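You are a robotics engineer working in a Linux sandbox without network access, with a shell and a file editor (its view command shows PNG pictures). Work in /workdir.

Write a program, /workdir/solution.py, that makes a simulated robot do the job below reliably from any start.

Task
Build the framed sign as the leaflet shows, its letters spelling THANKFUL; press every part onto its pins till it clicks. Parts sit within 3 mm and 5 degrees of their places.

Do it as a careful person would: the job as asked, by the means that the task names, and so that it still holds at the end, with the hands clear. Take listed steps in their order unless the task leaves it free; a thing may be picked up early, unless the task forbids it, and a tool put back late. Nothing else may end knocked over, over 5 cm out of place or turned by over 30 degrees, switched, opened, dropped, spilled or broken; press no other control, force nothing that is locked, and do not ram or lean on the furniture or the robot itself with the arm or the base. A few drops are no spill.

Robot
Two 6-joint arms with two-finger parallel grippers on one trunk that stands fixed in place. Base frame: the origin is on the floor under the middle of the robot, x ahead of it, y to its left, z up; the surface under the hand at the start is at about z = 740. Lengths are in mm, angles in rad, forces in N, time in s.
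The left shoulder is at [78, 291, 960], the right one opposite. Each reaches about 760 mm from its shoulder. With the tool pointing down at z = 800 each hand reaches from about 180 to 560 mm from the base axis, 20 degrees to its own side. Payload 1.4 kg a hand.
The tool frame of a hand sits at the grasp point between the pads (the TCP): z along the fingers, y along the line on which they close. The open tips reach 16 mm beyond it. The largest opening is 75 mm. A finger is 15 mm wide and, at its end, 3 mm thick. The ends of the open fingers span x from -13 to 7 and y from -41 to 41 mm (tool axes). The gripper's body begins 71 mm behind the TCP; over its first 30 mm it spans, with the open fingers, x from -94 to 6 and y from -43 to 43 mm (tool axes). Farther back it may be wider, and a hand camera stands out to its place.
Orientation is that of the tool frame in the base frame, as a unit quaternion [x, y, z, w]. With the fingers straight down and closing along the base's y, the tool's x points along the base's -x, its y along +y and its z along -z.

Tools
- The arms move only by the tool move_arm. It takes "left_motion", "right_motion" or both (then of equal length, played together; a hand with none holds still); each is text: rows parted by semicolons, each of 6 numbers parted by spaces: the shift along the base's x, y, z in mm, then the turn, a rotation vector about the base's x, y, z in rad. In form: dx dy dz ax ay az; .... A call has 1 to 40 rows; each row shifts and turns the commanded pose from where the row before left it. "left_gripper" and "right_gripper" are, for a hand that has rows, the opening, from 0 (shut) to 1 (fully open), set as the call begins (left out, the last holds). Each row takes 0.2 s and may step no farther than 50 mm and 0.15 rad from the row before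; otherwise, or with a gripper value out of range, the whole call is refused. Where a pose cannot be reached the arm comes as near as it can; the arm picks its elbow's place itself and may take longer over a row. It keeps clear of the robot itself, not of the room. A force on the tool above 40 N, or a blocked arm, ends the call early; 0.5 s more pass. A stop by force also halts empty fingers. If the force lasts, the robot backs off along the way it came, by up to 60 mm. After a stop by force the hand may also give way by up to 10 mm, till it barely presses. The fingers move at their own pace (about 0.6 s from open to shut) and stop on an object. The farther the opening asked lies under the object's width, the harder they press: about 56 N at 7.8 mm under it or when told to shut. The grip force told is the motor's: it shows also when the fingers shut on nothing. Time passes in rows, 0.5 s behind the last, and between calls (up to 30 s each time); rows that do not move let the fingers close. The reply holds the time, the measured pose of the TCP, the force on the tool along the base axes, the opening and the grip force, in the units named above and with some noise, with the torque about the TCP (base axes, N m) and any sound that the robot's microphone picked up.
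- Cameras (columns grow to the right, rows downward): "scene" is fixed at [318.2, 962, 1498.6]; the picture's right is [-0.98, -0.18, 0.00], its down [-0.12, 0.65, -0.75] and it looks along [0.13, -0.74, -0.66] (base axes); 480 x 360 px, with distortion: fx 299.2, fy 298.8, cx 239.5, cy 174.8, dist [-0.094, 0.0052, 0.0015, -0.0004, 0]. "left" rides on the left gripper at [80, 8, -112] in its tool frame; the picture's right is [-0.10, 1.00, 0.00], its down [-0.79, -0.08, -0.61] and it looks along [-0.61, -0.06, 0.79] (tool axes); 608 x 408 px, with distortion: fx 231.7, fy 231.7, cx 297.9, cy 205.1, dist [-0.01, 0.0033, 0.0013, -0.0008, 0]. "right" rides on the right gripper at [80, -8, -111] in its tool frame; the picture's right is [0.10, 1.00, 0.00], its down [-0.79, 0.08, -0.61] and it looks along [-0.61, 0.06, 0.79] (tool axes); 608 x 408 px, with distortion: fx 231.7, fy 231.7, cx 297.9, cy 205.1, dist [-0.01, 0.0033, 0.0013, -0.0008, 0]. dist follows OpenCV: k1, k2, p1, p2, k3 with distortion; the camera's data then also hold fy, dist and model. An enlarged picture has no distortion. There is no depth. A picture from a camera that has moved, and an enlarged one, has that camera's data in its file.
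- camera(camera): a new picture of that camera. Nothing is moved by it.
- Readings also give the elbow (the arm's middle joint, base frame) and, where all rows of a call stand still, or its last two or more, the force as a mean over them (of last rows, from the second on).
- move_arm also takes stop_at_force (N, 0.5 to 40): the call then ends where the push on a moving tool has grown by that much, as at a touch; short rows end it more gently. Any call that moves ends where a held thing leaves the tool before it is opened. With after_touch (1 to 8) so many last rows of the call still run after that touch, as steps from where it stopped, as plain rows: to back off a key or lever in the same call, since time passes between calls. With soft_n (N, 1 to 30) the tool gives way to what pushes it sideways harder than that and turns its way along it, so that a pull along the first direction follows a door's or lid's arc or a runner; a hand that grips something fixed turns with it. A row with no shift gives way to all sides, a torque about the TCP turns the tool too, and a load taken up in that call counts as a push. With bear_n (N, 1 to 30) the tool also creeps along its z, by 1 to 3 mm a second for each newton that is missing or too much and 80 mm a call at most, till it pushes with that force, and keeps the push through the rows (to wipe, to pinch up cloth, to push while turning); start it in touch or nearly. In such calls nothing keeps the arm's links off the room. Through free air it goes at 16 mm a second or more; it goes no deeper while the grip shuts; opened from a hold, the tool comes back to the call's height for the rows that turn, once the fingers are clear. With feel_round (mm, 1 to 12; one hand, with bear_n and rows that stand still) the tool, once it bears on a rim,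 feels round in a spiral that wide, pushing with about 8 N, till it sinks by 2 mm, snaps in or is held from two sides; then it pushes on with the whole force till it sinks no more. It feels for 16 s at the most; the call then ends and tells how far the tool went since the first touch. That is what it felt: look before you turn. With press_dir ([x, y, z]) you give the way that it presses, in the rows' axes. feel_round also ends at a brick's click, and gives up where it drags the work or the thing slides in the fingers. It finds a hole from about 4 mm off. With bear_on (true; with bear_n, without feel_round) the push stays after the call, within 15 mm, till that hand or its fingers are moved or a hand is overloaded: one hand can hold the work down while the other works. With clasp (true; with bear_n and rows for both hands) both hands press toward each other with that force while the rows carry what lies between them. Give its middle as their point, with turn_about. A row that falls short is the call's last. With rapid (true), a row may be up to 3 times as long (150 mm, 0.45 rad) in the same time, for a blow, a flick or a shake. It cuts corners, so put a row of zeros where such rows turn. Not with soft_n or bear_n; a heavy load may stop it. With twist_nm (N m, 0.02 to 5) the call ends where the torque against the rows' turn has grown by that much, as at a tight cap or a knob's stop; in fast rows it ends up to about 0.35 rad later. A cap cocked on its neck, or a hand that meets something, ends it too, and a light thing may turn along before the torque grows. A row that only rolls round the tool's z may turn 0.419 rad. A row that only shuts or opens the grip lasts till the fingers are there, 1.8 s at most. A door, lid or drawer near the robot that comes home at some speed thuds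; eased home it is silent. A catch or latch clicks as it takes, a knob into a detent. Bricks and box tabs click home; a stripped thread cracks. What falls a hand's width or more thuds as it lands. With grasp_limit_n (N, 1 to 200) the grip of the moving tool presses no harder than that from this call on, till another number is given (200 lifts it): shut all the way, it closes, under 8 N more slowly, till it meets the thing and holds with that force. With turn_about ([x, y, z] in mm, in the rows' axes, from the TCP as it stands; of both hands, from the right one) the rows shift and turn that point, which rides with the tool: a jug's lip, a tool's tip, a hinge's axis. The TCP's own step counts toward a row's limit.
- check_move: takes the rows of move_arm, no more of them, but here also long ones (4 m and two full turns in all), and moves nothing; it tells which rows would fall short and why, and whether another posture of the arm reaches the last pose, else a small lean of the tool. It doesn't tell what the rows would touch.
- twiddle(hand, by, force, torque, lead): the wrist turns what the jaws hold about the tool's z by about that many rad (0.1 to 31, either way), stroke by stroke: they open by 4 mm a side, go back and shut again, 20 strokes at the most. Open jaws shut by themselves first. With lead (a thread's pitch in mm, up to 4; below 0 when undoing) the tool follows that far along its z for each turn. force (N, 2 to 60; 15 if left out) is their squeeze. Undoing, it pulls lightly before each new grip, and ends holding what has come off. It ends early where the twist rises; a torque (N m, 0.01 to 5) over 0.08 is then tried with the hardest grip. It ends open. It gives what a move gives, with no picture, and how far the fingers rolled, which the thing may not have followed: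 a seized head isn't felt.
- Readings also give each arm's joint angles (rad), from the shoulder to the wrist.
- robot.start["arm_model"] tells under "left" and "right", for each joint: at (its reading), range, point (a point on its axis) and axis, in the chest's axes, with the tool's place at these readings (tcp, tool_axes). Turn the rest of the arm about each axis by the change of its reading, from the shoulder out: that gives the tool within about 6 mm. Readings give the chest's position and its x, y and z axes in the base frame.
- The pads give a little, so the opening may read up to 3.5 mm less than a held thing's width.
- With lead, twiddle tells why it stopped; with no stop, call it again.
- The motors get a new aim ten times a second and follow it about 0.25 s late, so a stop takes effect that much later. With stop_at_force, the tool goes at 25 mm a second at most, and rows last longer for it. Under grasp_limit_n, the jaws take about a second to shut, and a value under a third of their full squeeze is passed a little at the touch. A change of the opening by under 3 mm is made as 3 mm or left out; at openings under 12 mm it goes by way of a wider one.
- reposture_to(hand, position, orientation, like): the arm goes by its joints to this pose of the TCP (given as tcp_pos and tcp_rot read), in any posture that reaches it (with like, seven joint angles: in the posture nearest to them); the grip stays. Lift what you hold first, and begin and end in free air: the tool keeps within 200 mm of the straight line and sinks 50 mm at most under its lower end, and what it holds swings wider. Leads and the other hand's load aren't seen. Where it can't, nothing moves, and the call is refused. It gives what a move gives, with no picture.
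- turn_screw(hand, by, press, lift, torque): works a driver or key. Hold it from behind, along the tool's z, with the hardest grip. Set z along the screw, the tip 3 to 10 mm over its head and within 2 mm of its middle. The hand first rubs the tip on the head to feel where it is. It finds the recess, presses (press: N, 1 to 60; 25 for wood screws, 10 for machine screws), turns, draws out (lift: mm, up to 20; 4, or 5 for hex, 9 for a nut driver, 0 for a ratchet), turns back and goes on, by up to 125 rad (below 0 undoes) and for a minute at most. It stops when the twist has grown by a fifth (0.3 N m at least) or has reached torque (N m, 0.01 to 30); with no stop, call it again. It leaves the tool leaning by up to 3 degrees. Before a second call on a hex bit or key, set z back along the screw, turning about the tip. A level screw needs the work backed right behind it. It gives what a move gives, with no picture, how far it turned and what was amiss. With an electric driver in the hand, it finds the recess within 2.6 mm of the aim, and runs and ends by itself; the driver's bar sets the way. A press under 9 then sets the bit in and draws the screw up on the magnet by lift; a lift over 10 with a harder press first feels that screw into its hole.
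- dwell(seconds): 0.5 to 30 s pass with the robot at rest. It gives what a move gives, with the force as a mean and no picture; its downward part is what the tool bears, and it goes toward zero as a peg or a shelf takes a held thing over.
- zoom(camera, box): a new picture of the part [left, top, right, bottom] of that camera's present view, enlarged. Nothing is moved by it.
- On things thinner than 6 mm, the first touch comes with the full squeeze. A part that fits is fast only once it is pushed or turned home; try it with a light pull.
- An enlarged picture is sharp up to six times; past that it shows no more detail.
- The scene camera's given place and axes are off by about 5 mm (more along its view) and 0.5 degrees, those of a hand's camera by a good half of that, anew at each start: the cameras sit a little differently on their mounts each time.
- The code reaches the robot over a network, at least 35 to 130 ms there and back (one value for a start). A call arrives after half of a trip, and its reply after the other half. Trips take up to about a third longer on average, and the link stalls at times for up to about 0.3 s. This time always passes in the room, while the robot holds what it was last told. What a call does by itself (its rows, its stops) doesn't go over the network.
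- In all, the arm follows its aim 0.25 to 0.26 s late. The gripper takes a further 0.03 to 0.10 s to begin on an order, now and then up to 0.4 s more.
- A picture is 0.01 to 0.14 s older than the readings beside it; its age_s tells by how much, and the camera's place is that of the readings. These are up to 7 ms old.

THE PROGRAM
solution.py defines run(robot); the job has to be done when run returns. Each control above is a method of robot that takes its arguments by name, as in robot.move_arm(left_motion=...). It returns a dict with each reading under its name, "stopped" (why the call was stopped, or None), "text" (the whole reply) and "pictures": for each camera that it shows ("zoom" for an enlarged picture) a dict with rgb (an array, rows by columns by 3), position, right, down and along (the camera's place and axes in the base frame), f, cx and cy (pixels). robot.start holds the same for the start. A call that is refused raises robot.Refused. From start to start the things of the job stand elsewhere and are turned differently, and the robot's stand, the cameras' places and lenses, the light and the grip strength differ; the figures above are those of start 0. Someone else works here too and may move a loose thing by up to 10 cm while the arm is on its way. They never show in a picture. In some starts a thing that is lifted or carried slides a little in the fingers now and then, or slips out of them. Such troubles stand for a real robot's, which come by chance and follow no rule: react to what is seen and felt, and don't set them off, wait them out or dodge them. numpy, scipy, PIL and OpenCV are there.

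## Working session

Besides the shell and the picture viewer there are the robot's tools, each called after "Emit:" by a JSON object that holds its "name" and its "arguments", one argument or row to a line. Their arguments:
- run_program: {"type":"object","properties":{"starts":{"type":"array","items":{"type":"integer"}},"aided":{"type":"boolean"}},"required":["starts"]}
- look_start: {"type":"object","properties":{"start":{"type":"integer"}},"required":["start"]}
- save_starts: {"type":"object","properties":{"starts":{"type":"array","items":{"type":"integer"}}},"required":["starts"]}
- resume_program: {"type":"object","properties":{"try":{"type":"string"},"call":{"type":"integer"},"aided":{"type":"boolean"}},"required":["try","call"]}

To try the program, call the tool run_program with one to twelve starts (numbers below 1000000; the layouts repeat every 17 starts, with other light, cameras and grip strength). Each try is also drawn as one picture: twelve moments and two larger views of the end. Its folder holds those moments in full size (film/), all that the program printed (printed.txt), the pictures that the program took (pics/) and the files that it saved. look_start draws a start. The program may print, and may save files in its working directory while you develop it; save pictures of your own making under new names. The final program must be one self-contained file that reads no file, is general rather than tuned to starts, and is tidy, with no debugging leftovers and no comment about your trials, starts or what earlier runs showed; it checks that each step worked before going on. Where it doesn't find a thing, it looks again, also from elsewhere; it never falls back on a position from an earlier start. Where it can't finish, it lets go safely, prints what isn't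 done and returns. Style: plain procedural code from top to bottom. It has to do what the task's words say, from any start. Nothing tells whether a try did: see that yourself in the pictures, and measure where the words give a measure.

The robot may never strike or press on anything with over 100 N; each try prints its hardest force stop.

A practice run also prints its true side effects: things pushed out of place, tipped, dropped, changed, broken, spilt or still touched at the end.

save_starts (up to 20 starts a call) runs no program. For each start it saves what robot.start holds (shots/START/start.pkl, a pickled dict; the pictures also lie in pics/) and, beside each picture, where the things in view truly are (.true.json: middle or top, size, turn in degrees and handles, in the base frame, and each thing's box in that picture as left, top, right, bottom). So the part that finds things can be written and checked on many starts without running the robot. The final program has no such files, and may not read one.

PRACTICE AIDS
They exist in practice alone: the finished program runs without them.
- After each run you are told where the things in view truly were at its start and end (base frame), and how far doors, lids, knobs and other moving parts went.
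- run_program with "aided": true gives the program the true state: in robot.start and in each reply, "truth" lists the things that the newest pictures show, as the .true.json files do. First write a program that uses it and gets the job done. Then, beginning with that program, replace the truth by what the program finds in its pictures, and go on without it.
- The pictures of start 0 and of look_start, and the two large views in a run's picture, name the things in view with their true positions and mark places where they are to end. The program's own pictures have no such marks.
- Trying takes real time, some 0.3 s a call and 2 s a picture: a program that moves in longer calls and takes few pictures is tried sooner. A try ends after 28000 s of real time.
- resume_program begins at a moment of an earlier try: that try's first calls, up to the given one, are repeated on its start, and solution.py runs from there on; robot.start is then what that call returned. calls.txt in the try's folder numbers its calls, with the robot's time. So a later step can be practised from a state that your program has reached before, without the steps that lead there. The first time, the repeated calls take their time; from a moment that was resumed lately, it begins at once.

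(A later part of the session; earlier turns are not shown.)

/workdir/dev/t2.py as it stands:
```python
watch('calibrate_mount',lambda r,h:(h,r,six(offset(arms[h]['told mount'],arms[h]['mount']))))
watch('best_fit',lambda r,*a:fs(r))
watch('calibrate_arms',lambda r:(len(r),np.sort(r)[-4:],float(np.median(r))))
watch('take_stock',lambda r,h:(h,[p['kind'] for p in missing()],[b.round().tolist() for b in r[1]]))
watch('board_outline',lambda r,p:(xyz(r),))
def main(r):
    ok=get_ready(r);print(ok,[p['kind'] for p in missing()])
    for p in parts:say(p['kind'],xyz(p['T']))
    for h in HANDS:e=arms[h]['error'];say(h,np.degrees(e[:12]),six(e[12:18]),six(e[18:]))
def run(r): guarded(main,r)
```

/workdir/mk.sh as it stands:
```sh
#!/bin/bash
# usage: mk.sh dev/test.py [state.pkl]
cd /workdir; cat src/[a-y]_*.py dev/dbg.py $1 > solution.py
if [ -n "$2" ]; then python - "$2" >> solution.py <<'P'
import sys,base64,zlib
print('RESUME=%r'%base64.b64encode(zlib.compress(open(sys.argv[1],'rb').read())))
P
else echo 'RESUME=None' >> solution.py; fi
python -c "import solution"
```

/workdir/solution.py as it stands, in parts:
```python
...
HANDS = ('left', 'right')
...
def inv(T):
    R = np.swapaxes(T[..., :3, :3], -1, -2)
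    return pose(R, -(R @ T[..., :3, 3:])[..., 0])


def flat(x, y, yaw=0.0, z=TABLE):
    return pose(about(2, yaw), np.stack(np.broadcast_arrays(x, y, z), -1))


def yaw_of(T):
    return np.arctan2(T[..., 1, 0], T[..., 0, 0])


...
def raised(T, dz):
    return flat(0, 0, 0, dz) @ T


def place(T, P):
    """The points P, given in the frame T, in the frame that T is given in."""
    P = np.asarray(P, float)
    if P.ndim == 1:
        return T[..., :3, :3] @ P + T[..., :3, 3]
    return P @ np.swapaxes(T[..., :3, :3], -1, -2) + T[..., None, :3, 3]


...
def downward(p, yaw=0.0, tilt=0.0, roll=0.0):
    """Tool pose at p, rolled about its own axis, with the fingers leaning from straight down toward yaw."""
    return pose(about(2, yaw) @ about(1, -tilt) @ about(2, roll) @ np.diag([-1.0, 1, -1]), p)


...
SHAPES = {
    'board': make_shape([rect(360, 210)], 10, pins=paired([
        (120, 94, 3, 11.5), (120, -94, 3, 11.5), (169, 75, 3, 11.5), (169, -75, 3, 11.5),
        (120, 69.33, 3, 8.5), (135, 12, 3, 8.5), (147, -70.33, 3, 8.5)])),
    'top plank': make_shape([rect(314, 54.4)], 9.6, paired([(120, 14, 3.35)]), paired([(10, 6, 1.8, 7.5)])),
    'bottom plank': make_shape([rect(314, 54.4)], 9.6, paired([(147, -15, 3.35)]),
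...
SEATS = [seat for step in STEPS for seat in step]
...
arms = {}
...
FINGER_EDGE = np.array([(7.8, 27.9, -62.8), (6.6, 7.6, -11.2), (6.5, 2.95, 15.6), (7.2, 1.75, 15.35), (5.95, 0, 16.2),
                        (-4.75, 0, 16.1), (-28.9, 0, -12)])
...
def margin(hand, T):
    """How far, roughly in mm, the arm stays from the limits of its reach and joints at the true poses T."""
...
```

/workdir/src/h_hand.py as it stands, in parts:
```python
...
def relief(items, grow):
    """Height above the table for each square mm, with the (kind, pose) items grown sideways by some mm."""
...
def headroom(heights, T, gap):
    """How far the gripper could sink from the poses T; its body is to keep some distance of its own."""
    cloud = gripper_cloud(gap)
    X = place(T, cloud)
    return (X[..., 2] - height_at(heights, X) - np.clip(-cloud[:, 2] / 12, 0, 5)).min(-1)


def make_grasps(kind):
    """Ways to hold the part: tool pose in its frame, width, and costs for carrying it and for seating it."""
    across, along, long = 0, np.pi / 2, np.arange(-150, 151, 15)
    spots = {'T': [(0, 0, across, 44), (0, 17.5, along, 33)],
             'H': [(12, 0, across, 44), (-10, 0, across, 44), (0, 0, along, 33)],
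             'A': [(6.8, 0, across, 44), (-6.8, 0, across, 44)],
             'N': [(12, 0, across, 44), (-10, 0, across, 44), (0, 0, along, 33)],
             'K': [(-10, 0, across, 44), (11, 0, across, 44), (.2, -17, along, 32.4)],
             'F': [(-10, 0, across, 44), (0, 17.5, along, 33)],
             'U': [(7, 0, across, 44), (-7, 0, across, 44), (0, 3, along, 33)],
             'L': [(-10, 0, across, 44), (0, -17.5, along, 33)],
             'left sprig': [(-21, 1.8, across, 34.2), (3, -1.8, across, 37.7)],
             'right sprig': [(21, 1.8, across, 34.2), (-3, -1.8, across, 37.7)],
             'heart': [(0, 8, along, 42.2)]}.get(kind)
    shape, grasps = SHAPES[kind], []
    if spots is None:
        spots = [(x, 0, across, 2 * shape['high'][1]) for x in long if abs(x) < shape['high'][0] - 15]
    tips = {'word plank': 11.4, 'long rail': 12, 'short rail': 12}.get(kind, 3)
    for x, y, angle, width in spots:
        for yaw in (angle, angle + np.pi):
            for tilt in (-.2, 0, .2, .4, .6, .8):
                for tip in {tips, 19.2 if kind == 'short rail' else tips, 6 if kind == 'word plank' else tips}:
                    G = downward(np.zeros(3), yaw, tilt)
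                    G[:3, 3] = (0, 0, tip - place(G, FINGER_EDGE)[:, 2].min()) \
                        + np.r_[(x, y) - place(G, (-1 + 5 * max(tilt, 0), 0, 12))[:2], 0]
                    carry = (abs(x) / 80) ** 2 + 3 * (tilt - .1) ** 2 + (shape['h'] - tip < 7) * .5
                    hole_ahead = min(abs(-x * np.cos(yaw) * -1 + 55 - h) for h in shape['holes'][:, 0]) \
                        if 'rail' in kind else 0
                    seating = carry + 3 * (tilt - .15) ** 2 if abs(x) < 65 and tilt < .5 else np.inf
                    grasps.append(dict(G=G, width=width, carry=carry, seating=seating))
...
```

View /workdir/tmp/m.png

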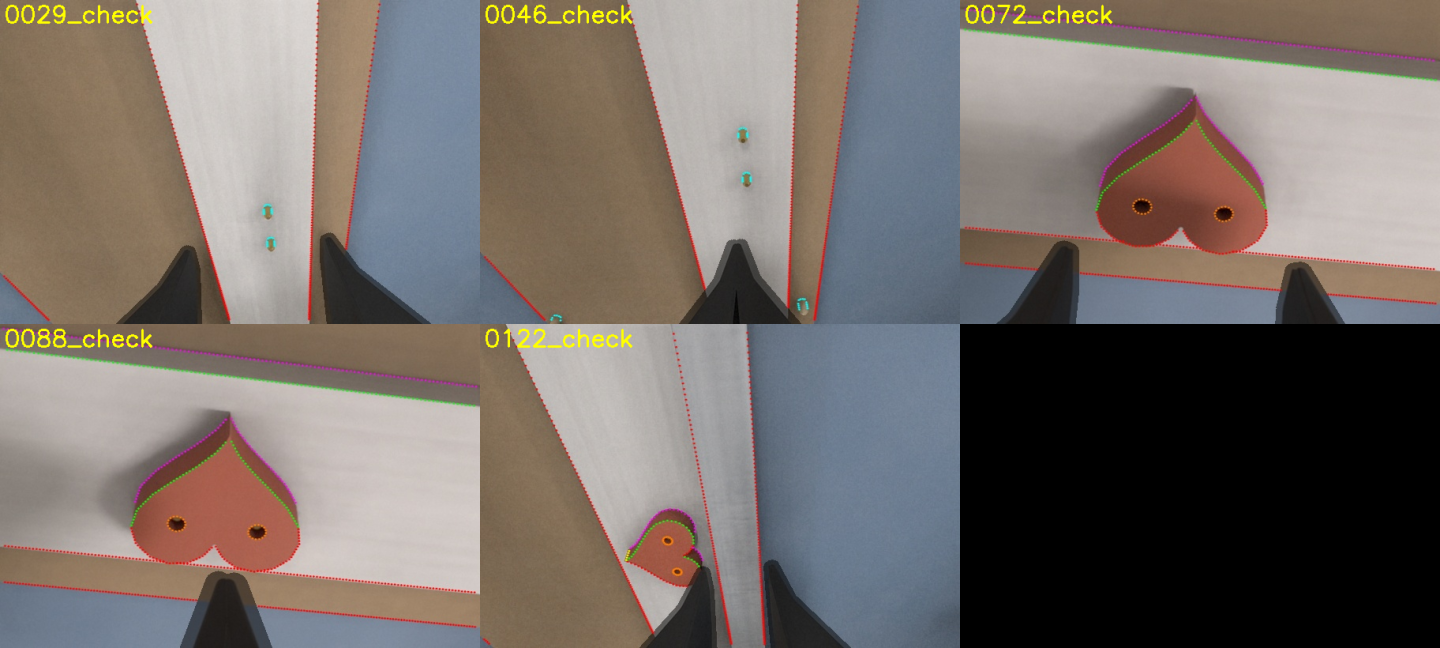

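```bash
cd /workdir && python - <<'E'
s=open('src/h_hand.py').read()
a=s.index("def make_grasps(kind):")
s=s[:a]+'''def make_grasps(kind):
    """Ways to hold the part: tool poses in its frame, widths, and costs for carrying it and for seating it."""
    shape, rows = SHAPES[kind], []
    spots = GRIP_SPOTS.get(kind) or [(x, 0, 0, 2 * shape['high'][1]) for x in (-130, -90, -60, -30, 0, 30, 60, 90, 130)
                                     if abs(x) < shape['high'][0] - 12]
    marks = np.array([(x, y, shape['h']) for x, y, *_ in (*shape['holes'], *shape['pins'])])
    for x, y, angle, width in spots:
        for yaw in (angle, angle + np.pi):
            for tilt in (-.2, 0, .2, .4, .6, .8):
                for tip in TIP_HEIGHTS.get(kind, [3]):
                    G = downward(np.zeros(3), yaw, tilt)
                    G[:2, 3], G[2, 3] = (x, y) - place(G, (5 * max(tilt, 0) - 1, 0, 12))[:2], \\
                        tip - place(G, FINGER_EDGE)[:, 2].min()
                    ahead = place(inv(G), marks)[:, 0]
                    carry = (x / 75) ** 2 * (1 + (kind == 'word plank')) + 3 * (tilt - .1) ** 2 + 4 / (shape['h'] - tip)
                    fit_to_seat = abs(x) < 65 and tilt < .5 and ((ahead > -92) & (ahead < 74)).any()
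                    rows.append((G, width, carry, carry + 3 * (tilt - .15) ** 2 if fit_to_seat else np.inf))
    return dict(zip(('G', 'width', 'carry', 'seating'), map(np.array, zip(*rows))))


GRASPS = {kind: make_grasps(kind) for kind in SHAPES if kind != 'board'}
'''
s=s.replace("def make_grasps(kind):",'''# Where the pads close on the small parts: x, y, the turn from closing along y, and the width there.
QUARTER = np.pi / 2
GRIP_SPOTS = {'T': [(0, 0, 0, 44), (0, 17.5, QUARTER, 33)],
              'H': [(12, 0, 0, 44), (-10, 0, 0, 44), (0, 0, QUARTER, 33)],
              'A': [(6.8, 0, 0, 44), (-6.8, 0, 0, 44)],
              'N': [(12, 0, 0, 44), (-10, 0, 0, 44), (0, 0, QUARTER, 33)],
              'K': [(-10, 0, 0, 44), (11, 0, 0, 44), (.2, -17, QUARTER, 32.4)],
              'F': [(-10, 0, 0, 44), (0, 17.5, QUARTER, 33)],
              'U': [(7, 0, 0, 44), (-7, 0, 0, 44), (0, 3, QUARTER, 33)],
              'L': [(-10, 0, 0, 44), (0, -17.5, QUARTER, 33)],
              'left sprig': [(-21, 1.8, 0, 34.2), (3, -1.8, 0, 37.7)],
              'right sprig': [(21, 1.8, 0, 34.2), (-3, -1.8, 0, 37.7)],
              'heart': [(0, 8, QUARTER, 42.2)]}
TIP_HEIGHTS = {'word plank': [5, 11.6], 'long rail': [13], 'short rail': [13, 19.4]}


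def make_grasps(kind):''')
open('src/h_hand.py','w').write(s)
E
./mk.sh dev/t2.py; python - <<'E'
import sys;sys.path.insert(0,'/workdir')
from solution import *
import solution as S,cv2
arms.update({h:dict(error=np.zeros(24)) for h in HANDS})
B=flat(400,0);ok=[]
for i,(kind,seat) in enumerate(SEATS):
    H=relief([('board',B)]+[(k,B@T) for k,T in SEATS[:i]],1);g=GRASPS[kind]
    room=np.array([headroom(H,B@seat@G,w+4) for G,w in zip(g['G'],g['width'])])
    good=(room>1)&np.isfinite(g['seating']);ok.append(good)
    print(kind,good.sum(),sorted(set((int(round(G[0,3]/3)*3),int(G[1,3].round()),round(np.degrees(yaw_of(G)))) for G in g['G'][good] if abs(G[2,2]+1)<1e-6)),np.unique(room[good].round(1)))
xs=np.arange(260,460,15);ys=np.arange(-220,161,20);rows=[]
for yaw in (-90,-75,-60,-45,-30,-15,0,15,30,45,60,75,90,180,-135,135):
    X,Y=np.meshgrid(xs,ys);T=flat(X.ravel(),Y.ravel(),np.radians(yaw));tot=np.zeros(len(T));worst=np.zeros(len(T))
    for (kind,seat),good in zip(SEATS,ok):
        g=GRASPS[kind];best=np.full(len(T),9.)
        for hand in (['left','right'] if kind=='word plank' else ['left'] if kind in('top plank','bottom plank','long rail','left sprig') else ['right']):
            W=T[:,None]@seat@g['G'][good]
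            m=np.minimum(margin(hand,W),margin(hand,raised(W,40)))
            best=np.minimum(best,(g['seating'][good]-g['seating'][good].min()+np.where(m>8,np.clip((35-m)/35,0,1),9)).min(1))
        tot+=best;worst=np.maximum(worst,best)
    lowx=place(T,SHAPES['board']['box'])[...,0].min(1)
    good=(worst<9)&(lowx>178)
    i=np.argmin(tot+1e3*~good)
    print(yaw,good.sum(),'best',T[i,:2,3],round(tot[i],1),'x',(X.ravel()[good].min(),X.ravel()[good].max()) if good.any() else '','y',(Y.ravel()[good].min(),Y.ravel()[good].max()) if good.any() else '')
E
```

```text
top plank 40 [(-60, 0, 0), (-60, 0, 180), (-30, 0, 0), (-30, 0, 180), (0, 0, 0), (0, 0, 180), (30, 0, 0), (30, 0, 180), (60, 0, 0), (60, 0, 180)] [3.  3.1 3.2]
bottom plank 40 [(-60, 0, 0), (-60, 0, 180), (-30, 0, 0), (-30, 0, 180), (0, 0, 0), (0, 0, 180), (30, 0, 0), (30, 0, 180), (60, 0, 0), (60, 0, 180)] [3.  3.1 3.2]
word plank 40 [(-60, 0, 0), (-60, 0, 180), (-30, 0, 0), (-30, 0, 180), (0, 0, 0), (0, 0, 180), (30, 0, 0), (30, 0, 180), (60, 0, 0), (60, 0, 180)] [2.1 2.2 2.3]
long rail 24 [(-60, 0, 0), (-60, 0, 180), (-30, 0, 0), (30, 0, 180), (60, 0, 0), (60, 0, 180)] [3.5 3.6 3.7]
long rail 24 [(-60, 0, 0), (-60, 0, 180), (-30, 0, 0), (30, 0, 180), (60, 0, 0), (60, 0, 180)] [3.5 3.6 3.7]
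short rail 56 [(-60, 0, 0), (-60, 0, 180), (-30, 0, 0), (-30, 0, 180), (0, 0, 0), (0, 0, 180), (30, 0, 0), (30, 0, 180), (60, 0, 0), (60, 0, 180)] [ 1.9  2.   2.1  2.7  3.5  3.6  3.7  4.8  9.1  9.9 10.  10.1]
short rail 56 [(-60, 0, 0), (-60, 0, 180), (-30, 0, 0), (-30, 0, 180), (0, 0, 0), (0, 0, 180), (30, 0, 0), (30, 0, 180), (60, 0, 0), (60, 0, 180)] [ 1.9  2.   2.1  2.7  3.5  3.6  3.7  4.8  9.1  9.9 10.  10.1]
T 16 [(0, 0, 0), (0, 0, 180), (0, 16, -90), (0, 18, 90)] [3.3 3.4 3.5]
H 23 [(-12, 0, 180), (-9, 0, 0), (0, -1, -90), (0, 1, 90), (12, 0, 0), (12, 0, 180)] [1.5 3.3 3.4 3.5]
A 16 [(-9, 0, 180), (-6, 0, 0), (6, 0, 180), (9, 0, 0)] [3.3 3.4 3.5]
N 19 [(-12, 0, 180), (-9, 0, 0), (0, 1, 90), (12, 0, 0), (12, 0, 180)] [1.5 3.3 3.4 3.5]
K 16 [(-12, 0, 180), (-9, 0, 0), (9, 0, 180), (12, 0, 0)] [3.3 3.4 3.5]
F 9 [(-12, 0, 180), (-9, 0, 0)] [2.5 3.3 3.4 3.5]
U 22 [(-9, 0, 180), (-6, 0, 0), (0, 4, 90), (6, 0, 180), (9, 0, 0)] [1.6 3.3 3.4 3.5]
L 8 [(-12, 0, 180), (-9, 0, 0)] [3.3 3.4 3.5]
left sprig 12 [(-21, 2, 0), (-21, 2, 180), (3, -2, 0), (3, -2, 180)] [1.2 1.6 3.3 3.4 3.5]
right sprig 12 [(-3, -2, 0), (-3, -2, 180), (21, 2, 0), (21, 2, 180)] [1.2 1.6 3.3 3.4 3.5]
heart 8 [(0, 7, -90), (0, 9, 90)] [2.5 3.3 3.4 3.5]Traceback (most recent call last):
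  File "<stdin>", line 18, in <module>
  File "/workdir/solution.py", line 485, in margin
    for W in (T, read_pose(hand, T, 2)):
                 ~~~~~~~~~^^^^^^^^^^^^
  File "/workdir/solution.py", line 258, in read_pose
    read = pose(turn(turn_of(read[..., :3, :3])), read[..., :3, 3])
                     ~~~~~~~^^^^^^^^^^^^^^^^^^^
  File "/workdir/solution.py", line 18, in turn_of
    return Rotation.from_matrix(R).as_rotvec()
           ~~~~~~~~~~~~~~~~~~~~^^^
  File "scipy/spatial/transform/_rotation.pyx", line 1128, in scipy.spatial.transform._rotation.Rotation.from_matrix
ValueError: Expected `matrix` to have shape (3, 3) or (N, 3, 3), got (280, 40, 3, 3)
```

```bash
cd /workdir; ls . src dev runs; wc -l src/*.py dev/*.py; cat mk.sh; cat src/a_geo.py src/b_kit.py src/c_arm.py
```

```text
.:
dev
mk.sh
pics
runs
shots
solution.py
src
start0
tmp

dev:
dbg.py
e1.py
e2.py
e3.py
k0.py
lay.py
m0.py
m1.py
mont.py
replay.py
show.py
stiff.py
t1.py
t2.py
t3.py
t4.py
t5.py
t6.py
v0.py

runs:
002_start1
003_start1
004_start1
005_start1
006_start4
007_start4
008_start4
008_start5
009_start4
010_start0
010_start1
010_start2
010_start3
010_start4
010_start5
010_start6
010_start7
010_start8
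011_start4
011_start8
012_start0
012_start10
012_start13
012_start4
012_start8
013_start0
014_start0
015_start0
016_start0
017_start0
018_start0

src:
a_geo.py
b_kit.py
c_arm.py
d_fit.py
e_move.py
f_see.py
g_find.py
h_hand.py
i_act.py
    91 src/a_geo.py
    98 src/b_kit.py
    71 src/c_arm.py
   196 src/d_fit.py
   132 src/e_move.py
   174 src/f_see.py
   349 src/g_find.py
    88 src/h_hand.py
    29 src/i_act.py
    58 dev/dbg.py
    18 dev/e1.py
    30 dev/e2.py
    10 dev/e3.py
    85 dev/k0.py
    17 dev/lay.py
    27 dev/m0.py
    35 dev/m1.py
    10 dev/mont.py
    28 dev/replay.py
    10 dev/show.py
    23 dev/stiff.py
    36 dev/t1.py
    10 dev/t2.py
    37 dev/t3.py
    14 dev/t4.py
    89 dev/t5.py
    17 dev/t6.py
   148 dev/v0.py
  1930 total
#!/bin/bash
# usage: mk.sh dev/test.py [state.pkl]
cd /workdir; cat src/[a-y]_*.py dev/dbg.py $1 > solution.py
if [ -n "$2" ]; then python - "$2" >> solution.py <<'P'
import sys,base64,zlib
print('RESUME=%r'%base64.b64encode(zlib.compress(open(sys.argv[1],'rb').read())))
P
else echo 'RESUME=None' >> solution.py; fi
python -c "import solution"
import cv2
import numpy as np
from scipy.optimize import least_squares
from scipy.spatial.transform import Rotation

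TABLE = 740.0
HANDS = ('left', 'right')
EYE = np.eye(4)


# ---------------------------------------------------------------- poses

def turn(v):
    return Rotation.from_rotvec(v).as_matrix()


def turn_of(R):
    return Rotation.from_matrix(R).as_rotvec()


def about(axis, angle):
    """Rotation matrices about the x, y or z axis (0, 1, 2) for any array of angles."""
    c, s = np.cos(angle), np.sin(angle)
    R = np.zeros(np.shape(angle) + (3, 3))
    i, j = (axis + 1) % 3, (axis + 2) % 3
    R[..., axis, axis], R[..., i, i], R[..., j, j], R[..., j, i], R[..., i, j] = 1, c, c, s, -s
    return R


def pose(R, p):
    T = np.zeros(np.broadcast_shapes(np.shape(R)[:-2], np.shape(p)[:-1]) + (4, 4))
    T[..., :3, :3], T[..., :3, 3], T[..., 3, 3] = R, p, 1
    return T


def inv(T):
    R = np.swapaxes(T[..., :3, :3], -1, -2)
    return pose(R, -(R @ T[..., :3, 3:])[..., 0])


def flat(x, y, yaw=0.0, z=TABLE):
    return pose(about(2, yaw), np.stack(np.broadcast_arrays(x, y, z), -1))


def yaw_of(T):
    return np.arctan2(T[..., 1, 0], T[..., 0, 0])


def levelled(T, z=TABLE):
    return flat(T[0, 3], T[1, 3], yaw_of(T), z)


def raised(T, dz):
    return flat(0, 0, 0, dz) @ T


def place(T, P):
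    """The points P, given in the frame T, in the frame that T is given in."""
    P = np.asarray(P, float)
    if P.ndim == 1:
        return T[..., :3, :3] @ P + T[..., :3, 3]
    return P @ np.swapaxes(T[..., :3, :3], -1, -2) + T[..., None, :3, 3]


def moved(T, d, pivot):
    """T shifted by d[:3] and turned by the rotation vector d[3:] about the pivot."""
    R = turn(d[3:])
    return pose(R, pivot + d[:3] - R @ pivot) @ T


def offset(A, B):
    """Shift and rotation vector that lead from the pose A to the pose B."""
    return np.r_[B[:3, 3] - A[:3, 3], turn_of(B[:3, :3] @ A[:3, :3].T)]


def blend(A, B, s):
    return moved(A, offset(A, B) * s, A[:3, 3])


def wrap(a):
    return (a + np.pi) % (2 * np.pi) - np.pi


def norm(v):
    return np.linalg.norm(v, axis=-1)


def downward(p, yaw=0.0, tilt=0.0, roll=0.0):
    """Tool pose at p, rolled about its own axis, with the fingers leaning from straight down toward yaw."""
    return pose(about(2, yaw) @ about(1, -tilt) @ about(2, roll) @ np.diag([-1.0, 1, -1]), p)


# ---------------------------------------------------------------- the kit
# Each part is an outline with a height, holes (x, y, radius) and pins (x, y, radius, height), in mm.

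def rect(a, b):
    return [(-a / 2, -b / 2), (a / 2, -b / 2), (a / 2, b / 2), (-a / 2, b / 2)]


def paired(items):
    return [(s * item[0],) + item[1:] for item in items for s in (-1, 1)]


def make_shape(loops, height, holes=(), pins=()):
    loops = [np.array(loop, float) for loop in loops]
    low, high = loops[0].min(0), loops[0].max(0)
    inside = np.zeros(((high - low + 24) * 4).astype(int)[::-1], np.uint8)
    cv2.fillPoly(inside, [np.round((loop - low + 12) * 64).astype(np.int32) for loop in loops], 1, shift=4)
    depth = (cv2.distanceTransform(inside, cv2.DIST_L2, 5) - cv2.distanceTransform(1 - inside, cv2.DIST_L2, 5)) / 4
    holes, pins = np.array(holes, float).reshape(-1, 3), np.array(pins, float).reshape(-1, 4)
    top = height + max(pins[:, 3], default=0)
    box = np.array([(x, y, z) for z in (0, top) for x, y in rect(*(high - low)) + (low + high) / 2])
    return dict(loops=loops, h=height, top=top, holes=holes, pins=pins, low=low, high=high, depth=depth, box=box,
                radius=norm(loops[0]).max())


def depth_in(shape, xy):
    """How deep the points lie inside the outline; negative outside, down to about -12."""
    ij = np.round((xy - shape['low'] + 12) * 4).astype(int)
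    rows, columns = shape['depth'].shape
    return shape['depth'][np.clip(ij[..., 1], 0, rows - 1), np.clip(ij[..., 0], 0, columns - 1)]


WORD = 'THANKFUL'
ARC = np.linspace(0, np.pi, 13)
LETTER_OUTLINES = {
    'T': [[(-4.5, -22), (4.5, -22), (4.5, 13), (16.5, 13), (16.5, 22), (-16.5, 22), (-16.5, 13), (-4.5, 13)]],
    'H': [[(-16.5, -22), (-7.5, -22), (-7.5, -4.5), (7.5, -4.5), (7.5, -22), (16.5, -22), (16.5, 22), (7.5, 22),
           (7.5, 4.5), (-7.5, 4.5), (-7.5, 22), (-16.5, 22)]],
    'A': [[(-17.5, -22), (-7.9, -22), (-5.9, -14), (5.9, -14), (7.9, -22), (17.5, -22), (5.6, 22), (-5.6, 22)],
          [(-3.9, -6), (0, 10), (3.9, -6)]],
    'N': [[(-16.5, -22), (-7.5, -22), (-7.5, 4.1), (7.7, -22), (16.5, -22), (16.5, 22), (7.5, 22), (7.5, -4.1),
           (-7.7, 22), (-16.5, 22)]],
    'K': [[(-16, -22), (-7, -22), (-7, -9.2), (-2.5, -3.2), (6.5, -22), (16.4, -22), (3.5, 5), (16, 22), (5, 22),
           (-7, 5.9), (-7, 22), (-16, 22)]],
    'F': [[(-16.5, -22), (-7.5, -22), (-7.5, -5.5), (11.5, -5.5), (11.5, 3.5), (-7.5, 3.5), (-7.5, 13), (16.5, 13),
           (16.5, 22), (-16.5, 22)]],
    'U': [[(-16.5, 22), *zip(-16.5 * np.cos(ARC), -5.5 - 16.5 * np.sin(ARC)), (16.5, 22), (7.5, 22),
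           *zip(7.5 * np.cos(ARC), -5.5 - 7.5 * np.sin(ARC)), (-7.5, 22)]],
    'L': [[(-16.5, -22), (16.5, -22), (16.5, -13), (-7.5, -13), (-7.5, 22), (-16.5, 22)]]}
LETTER_HOLES = {'T': [(0, 16.5), (0, -16.5)], 'H': [(-12, 15), (12, -15)], 'A': [(0, 16.3), (0, -10)],
                'N': [(-12, 15), (12, -15)], 'K': [(-11.5, 15), (-11.5, -15)], 'F': [(10, 17.5), (-12, -15)],
                'U': [(-12, 14), (12, 14)], 'L': [(-12, 15), (10, -17.5)]}
LETTER_AT = {letter: (i - 3.5) * 38 for i, letter in enumerate(WORD)}
SPRIG = np.array([
    (-50.7, 8.0), (-46.0, 3.2), (-39.7, -0.6), (-34.4, -2.6), (-29.3, -3.3), (-23.8, -2.7), (-18.8, -1.0),
    (-18.2, -2.0), (-23.6, -5.1), (-28.8, -9.4), (-32.7, -14.5), (-26.7, -15.4), (-19.4, -14.9), (-12.9, -13.1),
    (-6.9, -9.5), (-1.7, -3.6), (7.0, -4.5), (7.2, -5.2), (2.3, -9.2), (-2.0, -14.8), (-4.7, -21.0), (2.6, -20.4),
    (10.1, -17.9), (15.5, -14.1), (18.9, -10.0), (21.0, -5.9), (29.7, -6.7), (29.9, -7.6), (25.9, -11.4),
    (22.9, -15.8), (21.2, -20.0), (27.6, -19.0), (33.9, -16.2), (38.1, -12.4), (40.9, -8.0), (46.3, -8.6),
    (48.1, -7.8), (48.9, -5.8), (47.9, -4.0), (46.6, -3.4), (26.6, -1.0), (24.7, 4.8), (21.2, 9.7), (16.6, 13.2),
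    (10.6, 15.9), (5.2, 17.0), (6.3, 11.5), (9.1, 5.4), (12.5, 1.0), (12.0, 0.5), (3.5, 1.3), (1.7, 6.5),
    (-1.7, 11.4), (-6.4, 15.0), (-13.0, 17.9), (-19.7, 19.0), (-18.5, 14.2), (-15.4, 8.4), (-11.8, 3.9),
    (-12.3, 3.3), (-18.2, 4.1), (-22.9, 7.9), (-27.8, 10.3), (-33.4, 11.5), (-39.5, 11.3), (-45.9, 10.0)])
HEART_SIDE = [(21.1 * np.sin(t) ** 3, 3.3 + 1.32 * (13 * np.cos(t) - 5 * np.cos(2 * t) - 2 * np.cos(3 * t) - np.cos(4 * t)))
              for t in np.radians(np.arange(150, 29, -12))]
HEART = [(0, -18.2), *HEART_SIDE, (0, 11.5), *[(-x, y) for x, y in HEART_SIDE[::-1]]]

SHAPES = {
    'board': make_shape([rect(360, 210)], 10, pins=paired([
        (120, 94, 3, 11.5), (120, -94, 3, 11.5), (169, 75, 3, 11.5), (169, -75, 3, 11.5),
        (120, 69.33, 3, 8.5), (135, 12, 3, 8.5), (147, -70.33, 3, 8.5)])),
    'top plank': make_shape([rect(314, 54.4)], 9.6, paired([(120, 14, 3.35)]), paired([(10, 6, 1.8, 7.5)])),
    'bottom plank': make_shape([rect(314, 54.4)], 9.6, paired([(147, -15, 3.35)]),
                               paired([(115, 5.1, 1.8, 7.5), (67.85, 6.95, 1.8, 7.5)])),
    'word plank': make_shape([rect(314, 54.3)], 17.6, pins=[(LETTER_AT[letter] + x, y, 1.8, 7.5)
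                                                            for letter in WORD for x, y in LETTER_HOLES[letter]]),
    'long rail': make_shape([rect(314, 21.8)], 24.9, paired([(120, 0, 3.4)])),
    'short rail': make_shape([rect(210, 21.8)], 24.9, paired([(75, 0, 3.4)])),
    'left sprig': make_shape([SPRIG], 9.9, [(-30.7, 4, 2.2), (16.4, 5.8, 2.2)]),
    'right sprig': make_shape([SPRIG[::-1] * (-1, 1)], 9.9, [(30.7, 4, 2.2), (-16.4, 5.8, 2.2)]),
    'heart': make_shape([HEART], 9.8, paired([(10, 6.25, 2.2)])),
    **{letter: make_shape(LETTER_OUTLINES[letter], 10.8, [(x, y, 2.2) for x, y in LETTER_HOLES[letter]])
       for letter in WORD}}
REVERSIBLE = ('long rail', 'short rail', 'H', 'N')

# The leaflet's steps: each part with its place on the board (x, y, turn, height of its underside).
STEPS = [
    [('top plank', flat(0, 55.33, 0, 10)), ('bottom plank', flat(0, -55.33, 0, 10))],
    [('word plank', flat(0, 0, 0, 10))],
    [('long rail', flat(0, 94, 0, 10)), ('long rail', flat(0, -94, 0, 10))],
    [('short rail', flat(-169, 0, np.pi / 2, 10)), ('short rail', flat(169, 0, np.pi / 2, 10))],
    [(letter, flat(LETTER_AT[letter], 0, 0, 27.8)) for letter in WORD[:4]],
    [(letter, flat(LETTER_AT[letter], 0, 0, 27.8)) for letter in WORD[4:]],
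    [('left sprig', flat(-84.3, -54.2, 0, 19.8)), ('right sprig', flat(84.3, -54.2, 0, 19.8))],
    [('heart', flat(0, 55.08, 0, 19.8))]]
SEATS = [seat for step in STEPS for seat in step]
KIT = ['board'] + [kind for kind, _ in SEATS]


# ---------------------------------------------------------------- arm model

BASE = {'left': np.array([60.0, 300, 960]), 'right': np.array([60.0, -300, 960])}
UPPER, FORE, WRIST, SHOULDER = 264.0, np.array([245.0, 0, 60]), 74.0, 20.0
HAND = np.array([44.0, 0, 166.3])
TOOL_AXES = np.array([[0.0, 0, 1], [0, 1, 0], [-1, 0, 0]])
STRAIGHT = np.arctan2(FORE[2], FORE[0])
JOINT_LOW = np.array([-2.0, -1.2, STRAIGHT, -1.53, -1.53, -2.055])
JOINT_HIGH = np.array([2.0, 2.0, 2.9, 1.53, 1.53, 2.055])
# Spread of the arm's errors: joint offsets, joint sag, base pose, tool pose.
ERROR_SPREAD = np.array([.01, .03, .03, .07, .04, .07, 0, .02, .02, .02, .02, .01,
                         20, 20, 15, .015, .02, .005, 1, 1, 1, .006, .006, .006])

robot = None
arms = {}


def chain(hand, q):
    """Tool pose at the joint angles q, and the tool's lever about each joint under gravity."""
    R1 = about(2, q[..., 0])
    R2 = R1 @ about(1, q[..., 1])
    R3 = R2 @ about(1, q[..., 2] - np.pi / 2)
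    R4 = R3 @ about(1, q[..., 3])
    R5 = R4 @ about(2, q[..., 4])
    R = R5 @ about(0, q[..., 5]) @ TOOL_AXES
    p2 = BASE[hand] + SHOULDER * R1[..., 0]
    p3 = p2 + UPPER * R2[..., 2]
    p4 = p3 + R3 @ FORE
    p5 = p4 + WRIST * R4[..., 0]
    p = p5 + R @ HAND
    axes = np.stack([R1[..., 2], R1[..., 1], R1[..., 1], R1[..., 1], R4[..., 2], R5[..., 0]], -2)
    lever = np.cross(axes, p[..., None, :] - np.stack([p2, p2, p3, p4, p5, p5], -2))[..., 2]
    return pose(R, p), lever / 300


def joints(hand, T):
    """Joint angles for the tool pose T, and how many mm the arm could still stretch."""
    w = place(T, -HAND) - BASE[hand]
    q1 = np.arctan2(w[..., 1], w[..., 0])
    M = about(2, -q1) @ T[..., :3, :3] @ TOOL_AXES.T
    pitch = np.arctan2(-M[..., 2, 0], M[..., 0, 0])
    pitch = np.where(pitch < -1.5, pitch + 2 * np.pi, pitch)
    r = norm(w[..., :2]) - SHOULDER - WRIST * np.cos(pitch)
    z = w[..., 2] + WRIST * np.sin(pitch)
    fore, span = norm(FORE), np.hypot(r, z)
    bend = np.arccos(np.clip((span ** 2 - UPPER ** 2 - fore ** 2) / (2 * UPPER * fore), -1, 1))
    q2 = np.arctan2(r, z) - np.arctan2(fore * np.sin(bend), UPPER + fore * np.cos(bend))
    q3 = bend + STRAIGHT
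    q = [q1, q2, q3, pitch - q2 - q3 + np.pi / 2, np.arcsin(np.clip(M[..., 1, 0], -1, 1)),
         np.arctan2(-M[..., 1, 2], M[..., 1, 1])]
    return np.stack(q, -1), UPPER + fore - span


def true_pose(hand, read, x=None):
    """Where the tool truly is when its pose is read as given; x holds the arm's errors."""
    x = arms[hand]['error'] if x is None else x
    q = joints(hand, read)[0]
    nominal, lever = chain(hand, q)
    T = chain(hand, q + x[:6] + x[6:12] * lever)[0] @ inv(nominal) @ read
    return moved(T, x[12:18], BASE[hand]) @ pose(turn(x[21:]), x[18:21])


def read_pose(hand, T, rounds=4):
    """The pose to command so that the tool truly comes to T."""
    read = T
    for _ in range(rounds):
        read = read @ inv(true_pose(hand, read)) @ T
        read = pose(turn(turn_of(read[..., :3, :3])), read[..., :3, 3])
    return read
```

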